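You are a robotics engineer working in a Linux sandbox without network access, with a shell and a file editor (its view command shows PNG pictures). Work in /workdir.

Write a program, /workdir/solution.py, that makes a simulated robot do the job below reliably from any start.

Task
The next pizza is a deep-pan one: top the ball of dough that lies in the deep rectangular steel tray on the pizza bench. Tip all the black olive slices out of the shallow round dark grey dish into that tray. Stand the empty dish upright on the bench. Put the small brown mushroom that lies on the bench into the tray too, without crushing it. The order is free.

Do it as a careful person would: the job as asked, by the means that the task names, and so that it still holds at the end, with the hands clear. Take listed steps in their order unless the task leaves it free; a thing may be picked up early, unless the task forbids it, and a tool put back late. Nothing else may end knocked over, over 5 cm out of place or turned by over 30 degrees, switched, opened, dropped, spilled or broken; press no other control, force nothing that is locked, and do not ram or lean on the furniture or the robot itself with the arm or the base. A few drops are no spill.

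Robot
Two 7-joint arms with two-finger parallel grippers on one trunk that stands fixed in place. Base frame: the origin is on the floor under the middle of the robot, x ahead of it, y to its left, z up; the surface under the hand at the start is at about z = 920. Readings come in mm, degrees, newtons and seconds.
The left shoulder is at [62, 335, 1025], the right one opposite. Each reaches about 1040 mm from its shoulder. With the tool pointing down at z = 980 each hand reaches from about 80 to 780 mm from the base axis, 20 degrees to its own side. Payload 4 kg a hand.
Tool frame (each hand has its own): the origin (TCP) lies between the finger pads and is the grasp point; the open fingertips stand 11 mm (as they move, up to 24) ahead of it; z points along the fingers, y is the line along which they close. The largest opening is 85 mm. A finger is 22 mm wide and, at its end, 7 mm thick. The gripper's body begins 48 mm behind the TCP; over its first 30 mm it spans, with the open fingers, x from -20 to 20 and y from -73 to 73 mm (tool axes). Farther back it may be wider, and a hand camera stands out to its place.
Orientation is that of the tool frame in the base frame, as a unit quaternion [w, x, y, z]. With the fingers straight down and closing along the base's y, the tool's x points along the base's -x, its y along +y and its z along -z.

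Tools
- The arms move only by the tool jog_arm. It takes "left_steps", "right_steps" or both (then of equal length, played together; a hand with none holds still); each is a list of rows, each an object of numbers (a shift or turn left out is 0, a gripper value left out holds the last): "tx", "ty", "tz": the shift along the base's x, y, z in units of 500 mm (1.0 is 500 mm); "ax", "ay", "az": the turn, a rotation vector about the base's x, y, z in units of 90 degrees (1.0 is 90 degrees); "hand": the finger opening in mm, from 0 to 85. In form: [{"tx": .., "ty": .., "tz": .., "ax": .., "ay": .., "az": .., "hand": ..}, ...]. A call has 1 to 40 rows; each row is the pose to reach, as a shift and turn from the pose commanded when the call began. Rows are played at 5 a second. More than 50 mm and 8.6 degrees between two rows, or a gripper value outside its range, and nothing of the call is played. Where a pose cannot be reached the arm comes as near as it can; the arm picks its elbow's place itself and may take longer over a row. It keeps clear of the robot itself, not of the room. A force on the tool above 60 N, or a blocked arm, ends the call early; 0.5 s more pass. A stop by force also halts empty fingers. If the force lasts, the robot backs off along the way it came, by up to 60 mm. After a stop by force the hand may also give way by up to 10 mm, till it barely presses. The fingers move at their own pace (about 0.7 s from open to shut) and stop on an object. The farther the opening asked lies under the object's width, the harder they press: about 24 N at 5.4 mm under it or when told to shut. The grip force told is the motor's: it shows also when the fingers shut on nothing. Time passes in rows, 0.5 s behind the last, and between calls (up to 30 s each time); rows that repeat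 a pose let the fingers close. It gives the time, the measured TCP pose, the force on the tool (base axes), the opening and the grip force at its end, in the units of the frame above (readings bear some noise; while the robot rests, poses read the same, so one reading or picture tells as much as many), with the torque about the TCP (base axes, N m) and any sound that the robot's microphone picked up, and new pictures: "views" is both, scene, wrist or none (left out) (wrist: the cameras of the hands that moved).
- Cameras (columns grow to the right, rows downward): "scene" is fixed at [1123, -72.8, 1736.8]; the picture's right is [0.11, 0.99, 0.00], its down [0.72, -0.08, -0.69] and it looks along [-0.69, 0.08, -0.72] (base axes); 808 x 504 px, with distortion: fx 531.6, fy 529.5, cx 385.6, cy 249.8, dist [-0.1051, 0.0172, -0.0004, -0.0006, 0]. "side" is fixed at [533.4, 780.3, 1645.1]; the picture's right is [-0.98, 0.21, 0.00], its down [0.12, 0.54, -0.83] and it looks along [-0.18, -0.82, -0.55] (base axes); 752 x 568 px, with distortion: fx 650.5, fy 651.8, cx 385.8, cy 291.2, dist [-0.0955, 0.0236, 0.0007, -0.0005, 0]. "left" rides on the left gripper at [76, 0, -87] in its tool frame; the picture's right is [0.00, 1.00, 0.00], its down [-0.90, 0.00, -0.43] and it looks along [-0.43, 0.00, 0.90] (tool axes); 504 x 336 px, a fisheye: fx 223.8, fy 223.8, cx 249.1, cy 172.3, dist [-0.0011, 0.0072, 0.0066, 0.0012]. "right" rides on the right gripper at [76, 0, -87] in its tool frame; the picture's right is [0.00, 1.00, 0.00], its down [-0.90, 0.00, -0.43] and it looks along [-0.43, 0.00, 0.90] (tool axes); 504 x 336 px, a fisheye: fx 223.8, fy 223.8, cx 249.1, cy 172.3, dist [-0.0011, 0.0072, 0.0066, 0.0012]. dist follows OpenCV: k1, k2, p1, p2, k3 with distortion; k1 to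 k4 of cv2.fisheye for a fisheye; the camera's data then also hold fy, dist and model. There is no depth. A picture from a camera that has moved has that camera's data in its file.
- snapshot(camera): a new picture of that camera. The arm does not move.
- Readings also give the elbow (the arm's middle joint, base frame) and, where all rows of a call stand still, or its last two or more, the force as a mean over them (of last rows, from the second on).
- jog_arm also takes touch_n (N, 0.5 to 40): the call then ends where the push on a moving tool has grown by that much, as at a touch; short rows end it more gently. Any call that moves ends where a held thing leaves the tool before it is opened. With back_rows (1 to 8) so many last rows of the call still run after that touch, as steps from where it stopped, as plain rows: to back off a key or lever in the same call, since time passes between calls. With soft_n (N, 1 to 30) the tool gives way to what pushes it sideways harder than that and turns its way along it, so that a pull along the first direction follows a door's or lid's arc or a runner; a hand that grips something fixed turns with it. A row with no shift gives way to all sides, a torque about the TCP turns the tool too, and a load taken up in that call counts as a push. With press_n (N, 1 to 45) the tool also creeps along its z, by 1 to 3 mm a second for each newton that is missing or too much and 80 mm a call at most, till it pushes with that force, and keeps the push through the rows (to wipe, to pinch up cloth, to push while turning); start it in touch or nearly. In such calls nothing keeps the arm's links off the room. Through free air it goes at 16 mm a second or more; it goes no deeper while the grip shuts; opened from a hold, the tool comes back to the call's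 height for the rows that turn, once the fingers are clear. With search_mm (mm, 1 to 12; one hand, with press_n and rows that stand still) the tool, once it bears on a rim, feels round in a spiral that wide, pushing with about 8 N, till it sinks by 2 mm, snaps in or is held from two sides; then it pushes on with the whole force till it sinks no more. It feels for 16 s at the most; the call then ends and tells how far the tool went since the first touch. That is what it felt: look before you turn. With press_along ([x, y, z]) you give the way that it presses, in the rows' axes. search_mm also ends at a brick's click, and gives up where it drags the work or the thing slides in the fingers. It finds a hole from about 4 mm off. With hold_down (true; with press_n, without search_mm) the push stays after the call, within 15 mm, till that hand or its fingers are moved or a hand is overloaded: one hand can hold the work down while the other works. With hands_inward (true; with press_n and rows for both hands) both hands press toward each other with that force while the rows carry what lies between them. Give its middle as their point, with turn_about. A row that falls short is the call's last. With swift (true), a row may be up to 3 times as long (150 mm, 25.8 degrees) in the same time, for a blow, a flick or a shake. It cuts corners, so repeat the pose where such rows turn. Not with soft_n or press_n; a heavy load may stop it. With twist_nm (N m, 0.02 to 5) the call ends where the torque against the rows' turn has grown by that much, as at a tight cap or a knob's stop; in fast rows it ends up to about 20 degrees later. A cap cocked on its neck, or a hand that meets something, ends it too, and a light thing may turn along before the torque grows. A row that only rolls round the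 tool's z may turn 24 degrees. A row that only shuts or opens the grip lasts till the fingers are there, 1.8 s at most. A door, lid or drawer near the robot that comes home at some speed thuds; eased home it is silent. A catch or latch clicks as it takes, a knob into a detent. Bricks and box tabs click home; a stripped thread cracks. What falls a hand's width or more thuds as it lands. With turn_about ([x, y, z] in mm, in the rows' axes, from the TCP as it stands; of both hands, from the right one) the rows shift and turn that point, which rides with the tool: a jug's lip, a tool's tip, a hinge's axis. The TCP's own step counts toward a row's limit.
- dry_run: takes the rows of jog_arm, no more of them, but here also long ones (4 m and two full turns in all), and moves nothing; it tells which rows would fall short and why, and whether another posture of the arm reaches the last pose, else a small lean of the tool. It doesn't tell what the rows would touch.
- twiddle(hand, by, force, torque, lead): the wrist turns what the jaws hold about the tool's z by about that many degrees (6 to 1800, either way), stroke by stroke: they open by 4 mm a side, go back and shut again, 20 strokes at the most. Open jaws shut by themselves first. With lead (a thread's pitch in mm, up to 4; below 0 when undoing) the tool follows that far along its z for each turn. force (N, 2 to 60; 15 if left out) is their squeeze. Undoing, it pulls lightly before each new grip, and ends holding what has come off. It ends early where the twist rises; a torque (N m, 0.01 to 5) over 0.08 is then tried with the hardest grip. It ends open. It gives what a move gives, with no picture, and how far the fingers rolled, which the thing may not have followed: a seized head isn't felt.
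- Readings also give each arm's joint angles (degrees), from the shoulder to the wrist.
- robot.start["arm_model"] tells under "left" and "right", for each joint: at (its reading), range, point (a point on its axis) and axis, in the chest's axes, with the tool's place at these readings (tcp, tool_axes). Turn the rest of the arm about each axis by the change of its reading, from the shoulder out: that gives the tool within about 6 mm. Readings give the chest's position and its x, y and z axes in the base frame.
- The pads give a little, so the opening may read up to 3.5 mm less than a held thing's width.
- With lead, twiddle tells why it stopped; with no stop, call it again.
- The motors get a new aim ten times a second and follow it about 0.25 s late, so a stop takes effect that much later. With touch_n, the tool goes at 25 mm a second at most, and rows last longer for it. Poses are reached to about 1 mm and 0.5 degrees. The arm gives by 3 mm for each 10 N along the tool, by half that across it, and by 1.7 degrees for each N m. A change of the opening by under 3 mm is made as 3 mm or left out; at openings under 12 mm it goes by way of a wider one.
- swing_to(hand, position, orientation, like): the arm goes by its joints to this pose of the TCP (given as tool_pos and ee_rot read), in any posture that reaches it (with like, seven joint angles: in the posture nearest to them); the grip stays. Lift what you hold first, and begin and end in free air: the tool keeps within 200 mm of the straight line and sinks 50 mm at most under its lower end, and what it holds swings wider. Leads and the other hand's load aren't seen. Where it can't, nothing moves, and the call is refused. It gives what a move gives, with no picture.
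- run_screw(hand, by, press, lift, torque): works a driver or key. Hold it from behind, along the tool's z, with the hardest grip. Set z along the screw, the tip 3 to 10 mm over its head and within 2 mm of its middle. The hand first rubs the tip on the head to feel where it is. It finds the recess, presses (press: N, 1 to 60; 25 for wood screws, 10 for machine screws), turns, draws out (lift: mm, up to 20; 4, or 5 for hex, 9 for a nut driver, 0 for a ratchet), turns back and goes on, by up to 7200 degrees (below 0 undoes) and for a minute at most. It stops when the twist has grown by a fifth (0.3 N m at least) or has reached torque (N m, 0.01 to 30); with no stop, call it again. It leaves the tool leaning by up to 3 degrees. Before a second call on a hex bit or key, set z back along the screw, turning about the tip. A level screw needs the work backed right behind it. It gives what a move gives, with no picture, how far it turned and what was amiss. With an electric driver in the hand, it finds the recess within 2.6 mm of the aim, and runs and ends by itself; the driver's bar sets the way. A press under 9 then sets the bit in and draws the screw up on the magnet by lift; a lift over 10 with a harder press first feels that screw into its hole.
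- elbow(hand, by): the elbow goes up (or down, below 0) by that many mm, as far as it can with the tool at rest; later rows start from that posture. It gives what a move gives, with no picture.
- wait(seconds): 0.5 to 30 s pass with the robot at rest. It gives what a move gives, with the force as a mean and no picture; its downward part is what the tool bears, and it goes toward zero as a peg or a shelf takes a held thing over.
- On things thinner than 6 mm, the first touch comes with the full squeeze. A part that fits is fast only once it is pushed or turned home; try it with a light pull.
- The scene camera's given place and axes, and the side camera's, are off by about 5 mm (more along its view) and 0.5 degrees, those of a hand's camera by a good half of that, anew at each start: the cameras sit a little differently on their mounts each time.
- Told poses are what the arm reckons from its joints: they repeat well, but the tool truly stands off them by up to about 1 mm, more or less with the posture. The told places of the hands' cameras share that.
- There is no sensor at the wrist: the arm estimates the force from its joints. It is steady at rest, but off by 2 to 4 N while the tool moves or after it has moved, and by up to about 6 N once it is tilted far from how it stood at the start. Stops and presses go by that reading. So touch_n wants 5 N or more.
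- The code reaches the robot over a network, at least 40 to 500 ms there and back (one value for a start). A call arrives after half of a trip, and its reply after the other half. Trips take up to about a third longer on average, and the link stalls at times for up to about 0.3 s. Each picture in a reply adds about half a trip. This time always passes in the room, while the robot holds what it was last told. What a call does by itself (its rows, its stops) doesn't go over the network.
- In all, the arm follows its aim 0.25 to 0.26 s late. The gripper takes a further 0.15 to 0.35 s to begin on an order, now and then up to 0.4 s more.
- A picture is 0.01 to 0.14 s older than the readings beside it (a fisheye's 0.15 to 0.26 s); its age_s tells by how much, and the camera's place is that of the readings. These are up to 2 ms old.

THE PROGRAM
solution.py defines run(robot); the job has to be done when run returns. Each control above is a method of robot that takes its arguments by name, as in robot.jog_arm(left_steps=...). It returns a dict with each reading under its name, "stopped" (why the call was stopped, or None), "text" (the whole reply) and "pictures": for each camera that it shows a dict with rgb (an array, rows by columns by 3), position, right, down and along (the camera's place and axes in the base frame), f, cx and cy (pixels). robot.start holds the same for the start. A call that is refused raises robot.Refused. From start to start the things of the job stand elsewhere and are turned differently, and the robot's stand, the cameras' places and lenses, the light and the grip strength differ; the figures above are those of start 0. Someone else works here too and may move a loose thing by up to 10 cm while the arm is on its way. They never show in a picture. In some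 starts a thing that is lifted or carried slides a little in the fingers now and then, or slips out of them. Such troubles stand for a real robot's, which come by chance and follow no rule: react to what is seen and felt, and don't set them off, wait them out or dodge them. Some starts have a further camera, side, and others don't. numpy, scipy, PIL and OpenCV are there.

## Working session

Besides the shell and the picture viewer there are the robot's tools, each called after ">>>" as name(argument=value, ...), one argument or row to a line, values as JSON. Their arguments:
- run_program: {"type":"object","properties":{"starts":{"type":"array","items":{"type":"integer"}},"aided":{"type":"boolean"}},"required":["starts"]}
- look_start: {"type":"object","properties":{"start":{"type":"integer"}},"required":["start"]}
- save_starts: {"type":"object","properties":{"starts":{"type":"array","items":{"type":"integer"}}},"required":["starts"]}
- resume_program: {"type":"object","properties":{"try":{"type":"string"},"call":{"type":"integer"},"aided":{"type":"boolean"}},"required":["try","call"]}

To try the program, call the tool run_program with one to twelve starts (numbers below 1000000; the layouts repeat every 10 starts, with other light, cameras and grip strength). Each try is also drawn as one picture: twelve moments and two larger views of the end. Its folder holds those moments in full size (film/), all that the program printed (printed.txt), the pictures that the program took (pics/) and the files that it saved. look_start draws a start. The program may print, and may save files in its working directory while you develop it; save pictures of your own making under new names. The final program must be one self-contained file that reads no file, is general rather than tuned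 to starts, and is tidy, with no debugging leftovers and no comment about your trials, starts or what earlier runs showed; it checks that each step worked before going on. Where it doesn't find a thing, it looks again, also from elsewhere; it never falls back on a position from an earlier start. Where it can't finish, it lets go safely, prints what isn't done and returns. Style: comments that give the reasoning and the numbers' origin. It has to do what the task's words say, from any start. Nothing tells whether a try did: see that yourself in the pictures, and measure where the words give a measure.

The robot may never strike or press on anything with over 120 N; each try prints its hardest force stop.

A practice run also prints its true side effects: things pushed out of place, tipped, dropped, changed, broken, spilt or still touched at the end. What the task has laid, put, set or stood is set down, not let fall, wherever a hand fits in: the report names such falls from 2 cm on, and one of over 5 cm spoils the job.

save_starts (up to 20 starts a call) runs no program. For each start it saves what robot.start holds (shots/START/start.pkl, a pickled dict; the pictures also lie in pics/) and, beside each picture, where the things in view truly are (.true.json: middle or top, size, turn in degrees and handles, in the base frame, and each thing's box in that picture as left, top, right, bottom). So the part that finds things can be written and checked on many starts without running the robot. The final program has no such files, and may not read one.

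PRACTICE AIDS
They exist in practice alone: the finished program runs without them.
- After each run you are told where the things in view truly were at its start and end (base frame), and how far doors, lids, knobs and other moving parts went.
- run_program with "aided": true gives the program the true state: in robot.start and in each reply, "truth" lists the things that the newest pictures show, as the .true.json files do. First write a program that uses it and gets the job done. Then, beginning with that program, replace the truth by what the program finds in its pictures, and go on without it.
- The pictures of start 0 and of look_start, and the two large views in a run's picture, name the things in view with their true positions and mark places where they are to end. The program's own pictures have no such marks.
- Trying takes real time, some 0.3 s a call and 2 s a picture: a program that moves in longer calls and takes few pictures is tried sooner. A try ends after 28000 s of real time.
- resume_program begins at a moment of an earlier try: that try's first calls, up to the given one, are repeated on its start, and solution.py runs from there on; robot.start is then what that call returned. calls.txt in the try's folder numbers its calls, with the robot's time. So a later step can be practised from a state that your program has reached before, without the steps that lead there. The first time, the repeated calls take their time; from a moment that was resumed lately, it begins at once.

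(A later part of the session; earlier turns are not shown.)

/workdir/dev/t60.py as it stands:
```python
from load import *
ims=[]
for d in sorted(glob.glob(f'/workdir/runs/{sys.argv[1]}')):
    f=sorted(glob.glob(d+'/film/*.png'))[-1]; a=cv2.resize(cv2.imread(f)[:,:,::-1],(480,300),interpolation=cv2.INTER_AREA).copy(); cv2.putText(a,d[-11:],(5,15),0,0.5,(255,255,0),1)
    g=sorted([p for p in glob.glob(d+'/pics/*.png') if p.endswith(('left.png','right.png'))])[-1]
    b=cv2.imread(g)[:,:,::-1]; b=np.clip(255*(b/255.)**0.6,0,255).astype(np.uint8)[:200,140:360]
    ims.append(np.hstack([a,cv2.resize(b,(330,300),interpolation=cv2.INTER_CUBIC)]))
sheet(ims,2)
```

View /workdir/v/a.png

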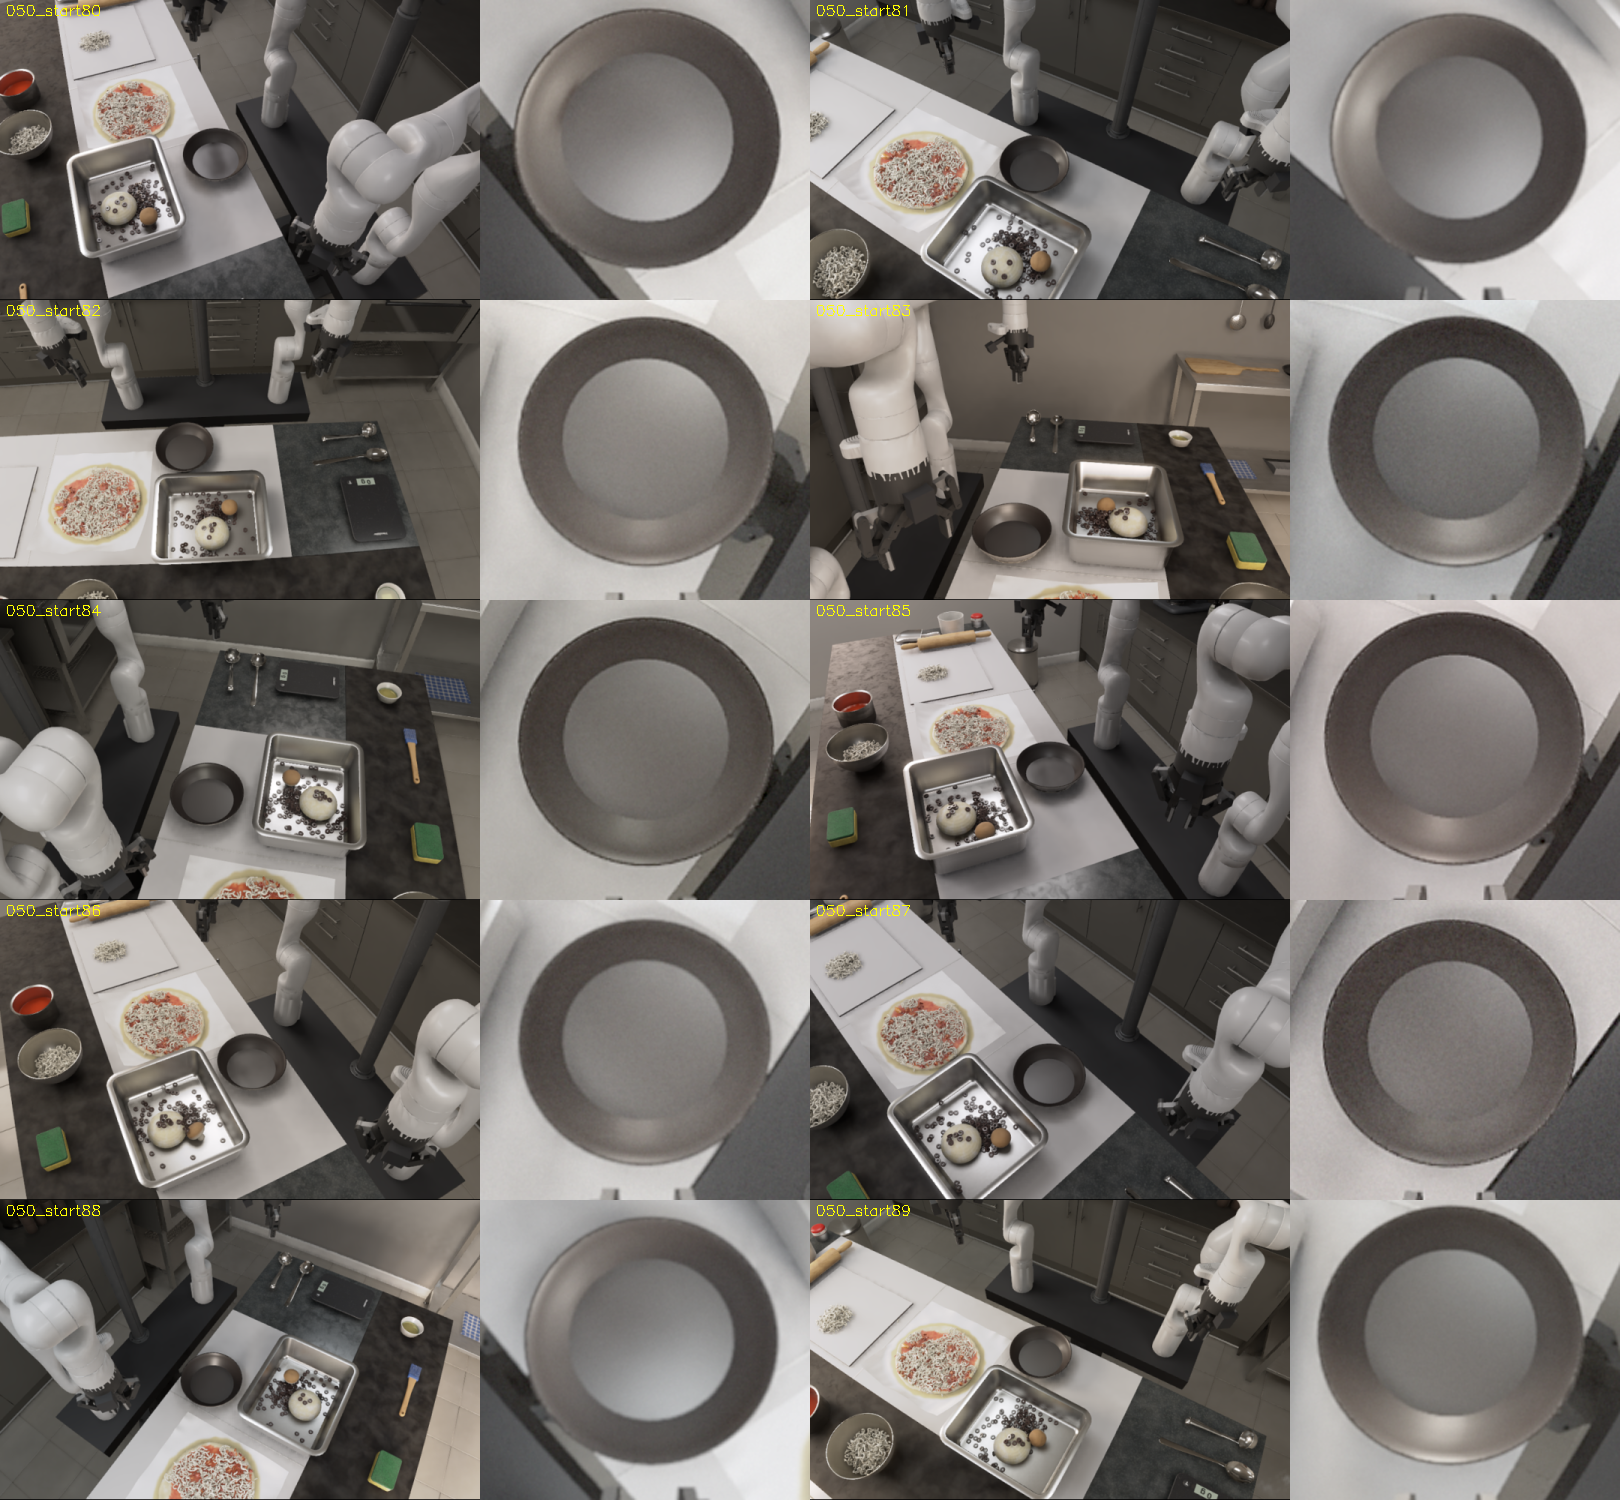

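>>> run_program(
  starts=[904310,17231,550872,283,761904,42015,999996,3127,618038,250049],
)

```text
start 904310: the program ran to its end; ended at 160 s after 124 calls; force stops 0; side effects: none; picture: runs/051_start904310/film.png
truly, at the start (base frame, mm): stoneware dish middle [376.0, -92.0, 943.0], turned 98.0 degrees; dough tray middle [660.0, -30.0, 970.0], turned 90.0 degrees; pizza bench top [677.0, -360.0, 920.0], turned 90.0 degrees; mushroom middle [316.0, 215.0, 942.0], turned -165.0 degrees
truly, at the end (base frame, mm): stoneware dish middle [379.0, -94.0, 943.0], turned 96.0 degrees; dough tray middle [660.0, -30.0, 970.0], turned 90.0 degrees; pizza bench top [677.0, -360.0, 920.0], turned 90.0 degrees; mushroom middle [611.0, 29.0, 946.0], turned -68.0 degrees; sauce ladle middle [365.0, 460.0, 950.0], turned 98.0 degrees; serving spoon middle [455.0, 450.0, 931.0], turned 93.0 degrees; kitchen scale tare button middle [549.0, 420.0, 939.0], slid to -0.0 (shut 0.0, open 2.0); baking paper middle [565.0, -403.0, 924.0], its own corners [[732.0, -565.0, 971.0], [733.0, -247.0, 970.0], [388.0, -228.0, 920.0], [388.0, -576.0, 921.0]], 100% lying open; pizza middle [568.0, -398.0, 923.0]; pepper strip middle [591.0, -515.0, 929.0]; kitchen scale middle [635.0, 475.0, 929.0], turned -90.0 degrees
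truly, parts that move: kitchen scale tare button slides from 0 (shut) to 2 (open) mm: -0 at the start, -0 to -0 on the way, -0 at the end; top bench unit drawer slides from 0 (shut) to 475 (open) mm: 0 at the start, 0 to 0 on the way, 0 at the end
Done: finding the tray with the dough
Done: putting the mushroom into the tray
Done: emptying the dish into the tray and standing it back
Done: taking the left hand away
Done: taking the right hand away

start 17231: the program ran to its end; ended at 157 s after 130 calls; force stops 0; side effects: none; picture: runs/051_start17231/film.png
truly, at the start (base frame, mm): stoneware dish middle [350.0, -113.0, 943.0], turned 90.0 degrees; dough tray middle [610.0, -30.0, 970.0], turned 90.0 degrees; pizza bench top [627.0, -360.0, 920.0], turned 90.0 degrees; mushroom middle [337.0, 120.0, 942.0], turned 158.0 degrees
truly, at the end (base frame, mm): stoneware dish middle [354.0, -109.0, 943.0], turned 91.0 degrees; dough tray middle [610.0, -30.0, 970.0], turned 90.0 degrees; pizza bench top [627.0, -360.0, 920.0], turned 90.0 degrees; mushroom middle [563.0, 35.0, 946.0], turned -96.0 degrees; sauce ladle middle [315.0, 460.0, 950.0], turned 98.0 degrees; serving spoon middle [405.0, 450.0, 931.0], turned 93.0 degrees; kitchen scale tare button middle [499.0, 420.0, 939.0], slid to -0.0 (shut 0.0, open 2.0); baking paper middle [515.0, -403.0, 924.0], its own corners [[682.0, -565.0, 971.0], [683.0, -247.0, 970.0], [338.0, -228.0, 920.0], [338.0, -576.0, 921.0]], 100% lying open; pizza middle [518.0, -398.0, 923.0]; pepper strip middle [541.0, -515.0, 929.0]; kitchen scale middle [585.0, 475.0, 929.0], turned -90.0 degrees
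truly, parts that move: kitchen scale tare button slides from 0 (shut) to 2 (open) mm: -0 at the start, -0 to -0 on the way, -0 at the end; top bench unit drawer slides from 0 (shut) to 475 (open) mm: 0 at the start, 0 to 0 on the way, 0 at the end
Done: finding the tray with the dough
Done: putting the mushroom into the tray
Done: emptying the dish into the tray and standing it back
Done: taking the left hand away
Done: taking the right hand away

start 550872: the program ran to its end; ended at 136 s after 123 calls; force stops 0; side effects: none; picture: runs/051_start550872/film.png
truly, at the start (base frame, mm): stoneware dish middle [450.0, -63.0, 943.0], turned 90.0 degrees; dough tray middle [710.0, 20.0, 970.0], turned 90.0 degrees; pizza bench top [727.0, -310.0, 920.0], turned 90.0 degrees; mushroom middle [639.0, 264.0, 942.0], turned -174.0 degrees
truly, at the end (base frame, mm): stoneware dish middle [448.0, -64.0, 943.0], turned 90.0 degrees; dough tray middle [710.0, 20.0, 970.0], turned 90.0 degrees; pizza bench top [727.0, -310.0, 920.0], turned 90.0 degrees; mushroom middle [661.0, 82.0, 946.0], turned 110.0 degrees; sauce ladle middle [415.0, 510.0, 950.0], turned 98.0 degrees; serving spoon middle [505.0, 500.0, 931.0], turned 93.0 degrees; kitchen scale tare button middle [599.0, 470.0, 939.0], slid to -0.0 (shut 0.0, open 2.0); baking paper middle [615.0, -353.0, 924.0], its own corners [[782.0, -515.0, 971.0], [783.0, -197.0, 970.0], [438.0, -178.0, 920.0], [438.0, -526.0, 921.0]], 100% lying open; pizza middle [618.0, -348.0, 923.0]; pepper strip middle [641.0, -465.0, 929.0]
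truly, parts that move: kitchen scale tare button slides from 0 (shut) to 2 (open) mm: -0 at the start, -0 to -0 on the way, -0 at the end; top bench unit drawer slides from 0 (shut) to 475 (open) mm: 0 at the start, 0 to 0 on the way, 0 at the end
Done: finding the tray with the dough
Done: putting the mushroom into the tray
Done: emptying the dish into the tray and standing it back
Done: taking the left hand away
Done: taking the right hand away

start 283: the program ran to its end; ended at 161 s after 123 calls; force stops 0; side effects: none; picture: runs/051_start283/film.png
truly, at the start (base frame, mm): stoneware dish middle [400.0, -63.0, 943.0], turned 90.0 degrees; dough tray middle [660.0, 20.0, 970.0], turned 90.0 degrees; pizza bench top [677.0, -310.0, 920.0], turned 90.0 degrees; mushroom middle [479.0, 99.0, 942.0], turned -42.0 degrees
truly, at the end (base frame, mm): stoneware dish middle [402.0, -62.0, 943.0], turned 90.0 degrees; dough tray middle [660.0, 20.0, 970.0], turned 90.0 degrees; pizza bench top [677.0, -310.0, 920.0], turned 90.0 degrees; mushroom middle [634.0, 69.0, 943.0], turned 95.0 degrees; sauce ladle middle [365.0, 510.0, 950.0], turned 98.0 degrees; serving spoon middle [455.0, 500.0, 931.0], turned 93.0 degrees; kitchen scale tare button middle [549.0, 470.0, 939.0], slid to -0.0 (shut 0.0, open 2.0); baking paper middle [565.0, -353.0, 924.0], its own corners [[732.0, -515.0, 971.0], [733.0, -197.0, 970.0], [388.0, -178.0, 920.0], [388.0, -526.0, 921.0]], 100% lying open; pizza middle [568.0, -348.0, 923.0]; pepper strip middle [591.0, -465.0, 929.0]; kitchen scale middle [635.0, 525.0, 929.0], turned -90.0 degrees
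truly, parts that move: kitchen scale tare button slides from 0 (shut) to 2 (open) mm: -0 at the start, -0 to -0 on the way, -0 at the end; top bench unit drawer slides from 0 (shut) to 475 (open) mm: 0 at the start, 0 to 0 on the way, 0 at the end
Done: finding the tray with the dough
Done: putting the mushroom into the tray
Done: emptying the dish into the tray and standing it back
Done: taking the left hand away
Done: taking the right hand away

start 761904: the program ran to its end; ended at 176 s after 129 calls; force stops 0; side effects: none; picture: runs/051_start761904/film.png
truly, at the start (base frame, mm): stoneware dish middle [395.0, -13.0, 943.0], turned -2.0 degrees; dough tray middle [660.0, 20.0, 970.0], turned 90.0 degrees; pizza bench top [677.0, -310.0, 920.0], turned 90.0 degrees; mushroom middle [587.0, 264.0, 942.0], turned 2.0 degrees
truly, at the end (base frame, mm): stoneware dish middle [397.0, -15.0, 943.0], turned -2.0 degrees; dough tray middle [660.0, 20.0, 970.0], turned 90.0 degrees; pizza bench top [677.0, -310.0, 920.0], turned 90.0 degrees; mushroom middle [612.0, 82.0, 946.0], turned -76.0 degrees; sauce ladle middle [365.0, 510.0, 950.0], turned 98.0 degrees; serving spoon middle [455.0, 500.0, 931.0], turned 93.0 degrees; kitchen scale tare button middle [549.0, 470.0, 939.0], slid to -0.0 (shut 0.0, open 2.0); baking paper middle [565.0, -353.0, 924.0], its own corners [[732.0, -515.0, 971.0], [733.0, -197.0, 970.0], [388.0, -178.0, 920.0], [388.0, -526.0, 921.0]], 100% lying open; pizza middle [568.0, -348.0, 923.0]; pepper strip middle [591.0, -465.0, 929.0]; kitchen scale middle [635.0, 525.0, 929.0], turned -90.0 degrees
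truly, parts that move: kitchen scale tare button slides from 0 (shut) to 2 (open) mm: -0 at the start, -0 to -0 on the way, -0 at the end; top bench unit drawer slides from 0 (shut) to 475 (open) mm: 0 at the start, 0 to 0 on the way, 0 at the end
Done: finding the tray with the dough
Done: putting the mushroom into the tray
Done: emptying the dish into the tray and standing it back
Done: taking the left hand away
Done: taking the right hand away

start 42015: the program ran to its end; ended at 154 s after 133 calls; force stops 0; side effects: none; picture: runs/051_start42015/film.png
truly, at the start (base frame, mm): stoneware dish middle [400.0, -63.0, 943.0], turned 90.0 degrees; dough tray middle [660.0, 20.0, 970.0], turned 90.0 degrees; pizza bench top [677.0, -310.0, 920.0], turned 90.0 degrees; mushroom middle [481.0, 229.0, 942.0], turned 111.0 degrees
truly, at the end (base frame, mm): stoneware dish middle [403.0, -65.0, 943.0], turned 90.0 degrees; dough tray middle [660.0, 20.0, 970.0], turned 90.0 degrees; pizza bench top [677.0, -310.0, 920.0], turned 90.0 degrees; mushroom middle [635.0, 94.0, 946.0], turned 124.0 degrees; sauce ladle middle [365.0, 510.0, 950.0], turned 98.0 degrees; serving spoon middle [455.0, 500.0, 931.0], turned 93.0 degrees; kitchen scale tare button middle [549.0, 470.0, 939.0], slid to -0.0 (shut 0.0, open 2.0); baking paper middle [565.0, -353.0, 924.0], its own corners [[732.0, -515.0, 971.0], [733.0, -197.0, 970.0], [388.0, -178.0, 920.0], [388.0, -526.0, 921.0]], 100% lying open; pizza middle [568.0, -348.0, 923.0]; pepper strip middle [591.0, -465.0, 929.0]; kitchen scale middle [635.0, 525.0, 929.0], turned -90.0 degrees
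truly, parts that move: kitchen scale tare button slides from 0 (shut) to 2 (open) mm: -0 at the start, -0 to -0 on the way, -0 at the end; top bench unit drawer slides from 0 (shut) to 475 (open) mm: 0 at the start, 0 to 0 on the way, 0 at the end
Done: finding the tray with the dough
Done: putting the mushroom into the tray
Done: emptying the dish into the tray and standing it back
Done: taking the left hand away
Done: taking the right hand away

start 999996: the program ran to its end; ended at 190 s after 126 calls; force stops 0; side effects: none; picture: runs/051_start999996/film.png
truly, at the start (base frame, mm): stoneware dish middle [350.0, -63.0, 943.0], turned 90.0 degrees; dough tray middle [610.0, 20.0, 970.0], turned 90.0 degrees; pizza bench top [627.0, -310.0, 920.0], turned 90.0 degrees; mushroom middle [420.0, 89.0, 942.0], turned -61.0 degrees; pizza middle [518.0, -348.0, 923.0]
truly, at the end (base frame, mm): stoneware dish middle [354.0, -62.0, 943.0], turned 90.0 degrees; dough tray middle [610.0, 20.0, 970.0], turned 90.0 degrees; pizza bench top [627.0, -310.0, 920.0], turned 90.0 degrees; mushroom middle [562.0, 82.0, 946.0], turned 77.0 degrees; sauce ladle middle [315.0, 510.0, 950.0], turned 98.0 degrees; kitchen scale tare button middle [499.0, 470.0, 939.0], slid to -0.0 (shut 0.0, open 2.0); baking paper middle [515.0, -353.0, 924.0], its own corners [[682.0, -515.0, 971.0], [683.0, -197.0, 970.0], [338.0, -178.0, 920.0], [338.0, -526.0, 921.0]], 100% lying open; pizza middle [518.0, -348.0, 923.0]; serving spoon middle [405.0, 500.0, 931.0], turned 93.0 degrees; pepper strip middle [541.0, -465.0, 929.0]; kitchen scale middle [585.0, 525.0, 929.0], turned -90.0 degrees
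truly, parts that move: kitchen scale tare button slides from 0 (shut) to 2 (open) mm: -0 at the start, -0 to -0 on the way, -0 at the end; top bench unit drawer slides from 0 (shut) to 475 (open) mm: 0 at the start, 0 to 0 on the way, 0 at the end
Done: finding the tray with the dough
Done: putting the mushroom into the tray
Done: emptying the dish into the tray and standing it back
Done: taking the left hand away
Done: taking the right hand away

start 3127: the program ran to its end; ended at 162 s after 127 calls; force stops 0; side effects: none; picture: runs/051_start3127/film.png
truly, at the start (base frame, mm): stoneware dish middle [354.0, 25.0, 943.0], turned -173.0 degrees; dough tray middle [610.0, 20.0, 970.0], turned 90.0 degrees; pizza bench top [627.0, -310.0, 920.0], turned 90.0 degrees; mushroom middle [278.0, 220.0, 942.0], turned 56.0 degrees; pizza middle [518.0, -348.0, 923.0]; baking paper middle [515.0, -353.0, 924.0], its own corners [[682.0, -515.0, 971.0], [683.0, -197.0, 970.0], [338.0, -178.0, 920.0], [338.0, -526.0, 921.0]], 100% lying open
truly, at the end (base frame, mm): stoneware dish middle [354.0, 28.0, 943.0], turned -170.0 degrees; dough tray middle [610.0, 20.0, 970.0], turned 90.0 degrees; pizza bench top [627.0, -310.0, 920.0], turned 90.0 degrees; mushroom middle [587.0, -52.0, 946.0], turned -112.0 degrees; sauce ladle middle [315.0, 510.0, 950.0], turned 98.0 degrees; kitchen scale tare button middle [499.0, 470.0, 939.0], slid to -0.0 (shut 0.0, open 2.0); baking paper middle [515.0, -353.0, 924.0], its own corners [[682.0, -515.0, 971.0], [683.0, -197.0, 970.0], [338.0, -178.0, 920.0], [338.0, -526.0, 921.0]], 100% lying open; pizza middle [518.0, -348.0, 923.0]; serving spoon middle [405.0, 500.0, 931.0], turned 93.0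 degrees; pepper strip middle [541.0, -465.0, 929.0]; kitchen scale middle [585.0, 525.0, 929.0], turned -90.0 degrees
truly, parts that move: kitchen scale tare button slides from 0 (shut) to 2 (open) mm: -0 at the start, -0 to -0 on the way, -0 at the end; top bench unit drawer slides from 0 (shut) to 475 (open) mm: 0 at the start, 0 to 0 on the way, 0 at the end
Done: finding the tray with the dough
Done: putting the mushroom into the tray
Done: emptying the dish into the tray and standing it back
Done: taking the left hand away
Done: taking the right hand away

start 618038: the program ran to its end; ended at 174 s after 137 calls; force stops 0; side effects: none; picture: runs/051_start618038/film.png
truly, at the start (base frame, mm): stoneware dish middle [400.0, -113.0, 943.0], turned 90.0 degrees; dough tray middle [660.0, -30.0, 970.0], turned 90.0 degrees; pizza bench top [677.0, -360.0, 920.0], turned 90.0 degrees; mushroom middle [434.0, 214.0, 942.0], turned -161.0 degrees
truly, at the end (base frame, mm): stoneware dish middle [403.0, -110.0, 943.0], turned 91.0 degrees; dough tray middle [660.0, -30.0, 970.0], turned 90.0 degrees; pizza bench top [677.0, -360.0, 920.0], turned 90.0 degrees; mushroom middle [610.0, 28.0, 946.0], turned -72.0 degrees; sauce ladle middle [365.0, 460.0, 950.0], turned 98.0 degrees; serving spoon middle [455.0, 450.0, 931.0], turned 93.0 degrees; kitchen scale tare button middle [549.0, 420.0, 939.0], slid to -0.0 (shut 0.0, open 2.0); baking paper middle [565.0, -403.0, 924.0], its own corners [[732.0, -565.0, 971.0], [733.0, -247.0, 970.0], [388.0, -228.0, 920.0], [388.0, -576.0, 921.0]], 100% lying open; pizza middle [568.0, -398.0, 923.0]; pepper strip middle [591.0, -515.0, 929.0]; kitchen scale middle [635.0, 475.0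, 929.0], turned -90.0 degrees
truly, parts that move: kitchen scale tare button slides from 0 (shut) to 2 (open) mm: -0 at the start, -0 to -0 on the way, -0 at the end; top bench unit drawer slides from 0 (shut) to 475 (open) mm: 0 at the start, 0 to 0 on the way, 0 at the end
Done: finding the tray with the dough
Done: putting the mushroom into the tray
Done: emptying the dish into the tray and standing it back
Done: taking the left hand away
Done: taking the right hand away

start 250049: the program ran to its end; ended at 206 s after 136 calls; force stops 0; side effects: none; picture: runs/051_start250049/film.png
truly, at the start (base frame, mm): stoneware dish middle [450.0, -13.0, 943.0], turned 90.0 degrees; dough tray middle [710.0, 70.0, 970.0], turned 90.0 degrees; pizza bench top [727.0, -260.0, 920.0], turned 90.0 degrees; mushroom middle [667.0, 273.0, 942.0], turned -83.0 degrees; baking paper middle [615.0, -303.0, 924.0], its own corners [[782.0, -465.0, 971.0], [783.0, -147.0, 970.0], [438.0, -128.0, 920.0], [438.0, -476.0, 921.0]], 100% lying open; pizza middle [618.0, -298.0, 923.0]; pepper strip middle [641.0, -415.0, 929.0]; top bench unit drawer middle [578.0, -240.0, 744.0], slid to 0.0 (shut 0.0, open 475.0)
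truly, at the end (base frame, mm): stoneware dish middle [451.0, -13.0, 943.0], turned 90.0 degrees; dough tray middle [710.0, 70.0, 970.0], turned 90.0 degrees; pizza bench top [727.0, -260.0, 920.0], turned 90.0 degrees; mushroom middle [658.0, 132.0, 946.0], turned -175.0 degrees; sauce ladle middle [415.0, 560.0, 950.0], turned 98.0 degrees; serving spoon middle [505.0, 550.0, 931.0], turned 93.0 degrees; baking paper middle [615.0, -303.0, 924.0], its own corners [[782.0, -465.0, 971.0], [783.0, -147.0, 970.0], [438.0, -128.0, 920.0], [438.0, -476.0, 921.0]], 100% lying open; kitchen scale tare button middle [599.0, 520.0, 939.0], slid to -0.0 (shut 0.0, open 2.0); pizza middle [618.0, -298.0, 923.0]; pepper strip middle [641.0, -415.0, 929.0]
truly, parts that move: top bench unit drawer slides from 0 (shut) to 475 (open) mm: 0 at the start, 0 to 0 on the way, 0 at the end; kitchen scale tare button slides from 0 (shut) to 2 (open) mm: -0 at the start, -0 to -0 on the way, -0 at the end
Done: finding the tray with the dough
Done: putting the mushroom into the tray
Done: emptying the dish into the tray and standing it back
Done: taking the left hand away
Done: taking the right hand away
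```

```bash
cd /workdir/dev; python3 t60.py '051_*'; cd ..; md5sum solution.py dev/solution_v6_final.py; grep -l "Broke off\|NOT done" runs/05[01]_*/printed.txt; for d in runs/05[01]_*; do ls $d/pics | grep -c side.png; done | tr '\n' ' '; head -30 runs/050_start85/calls.txt | cut -c1-150 | tail -4; grep -c . runs/050_start85/calls.txt
```

```text
fb972c3f53353548808fccf645258763  solution.py
fb972c3f53353548808fccf645258763  dev/solution_v6_final.py
12 12 12 12 12 12 12 12 12 12 12 12 12 12 12 12 12 12 12 12 27 43.5 s jog_arm
28 46.2 s jog_arm
29 48.4 s jog_arm
30 50.8 s jog_arm
138
```

View /workdir/v/a.png

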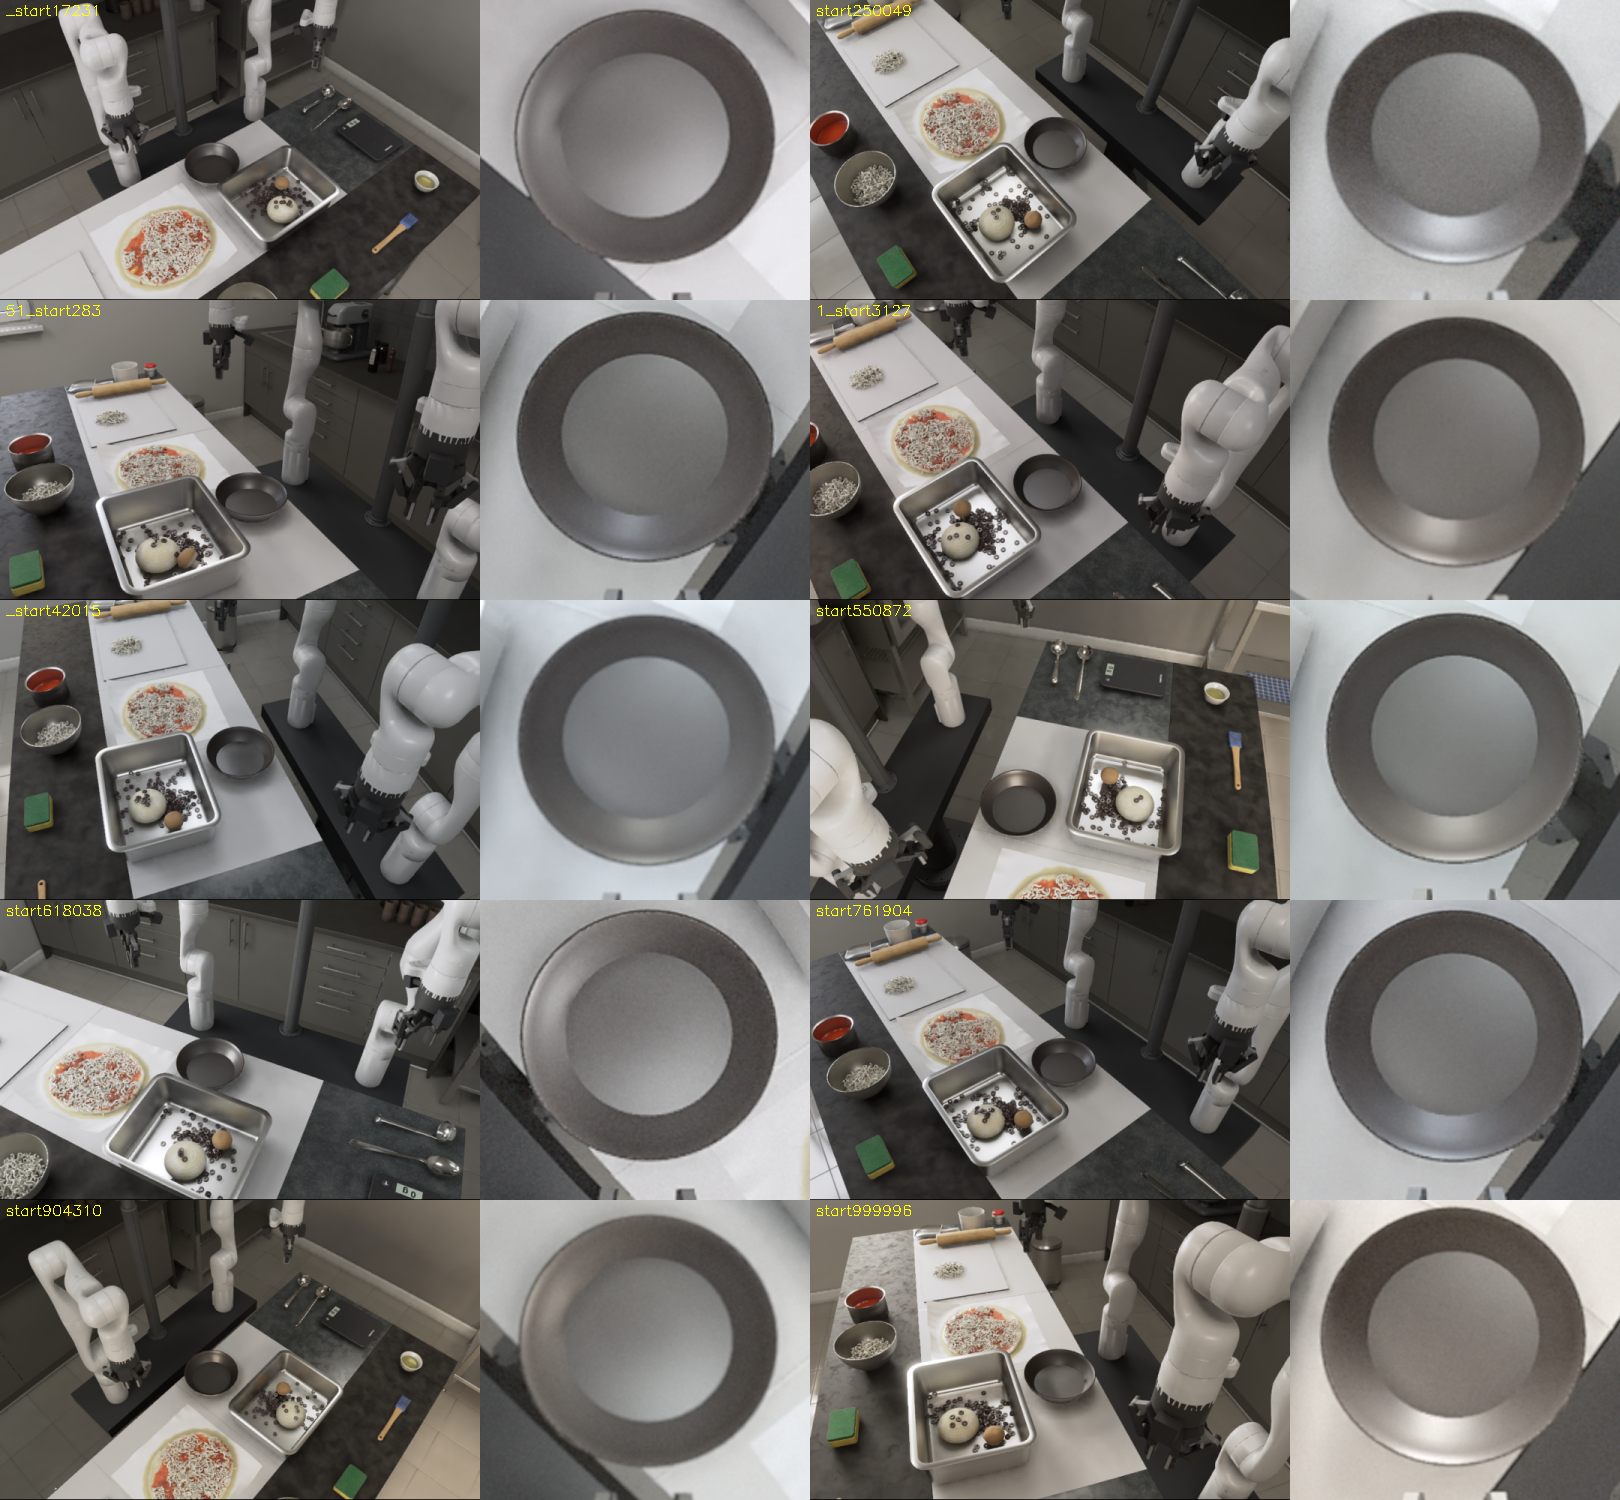

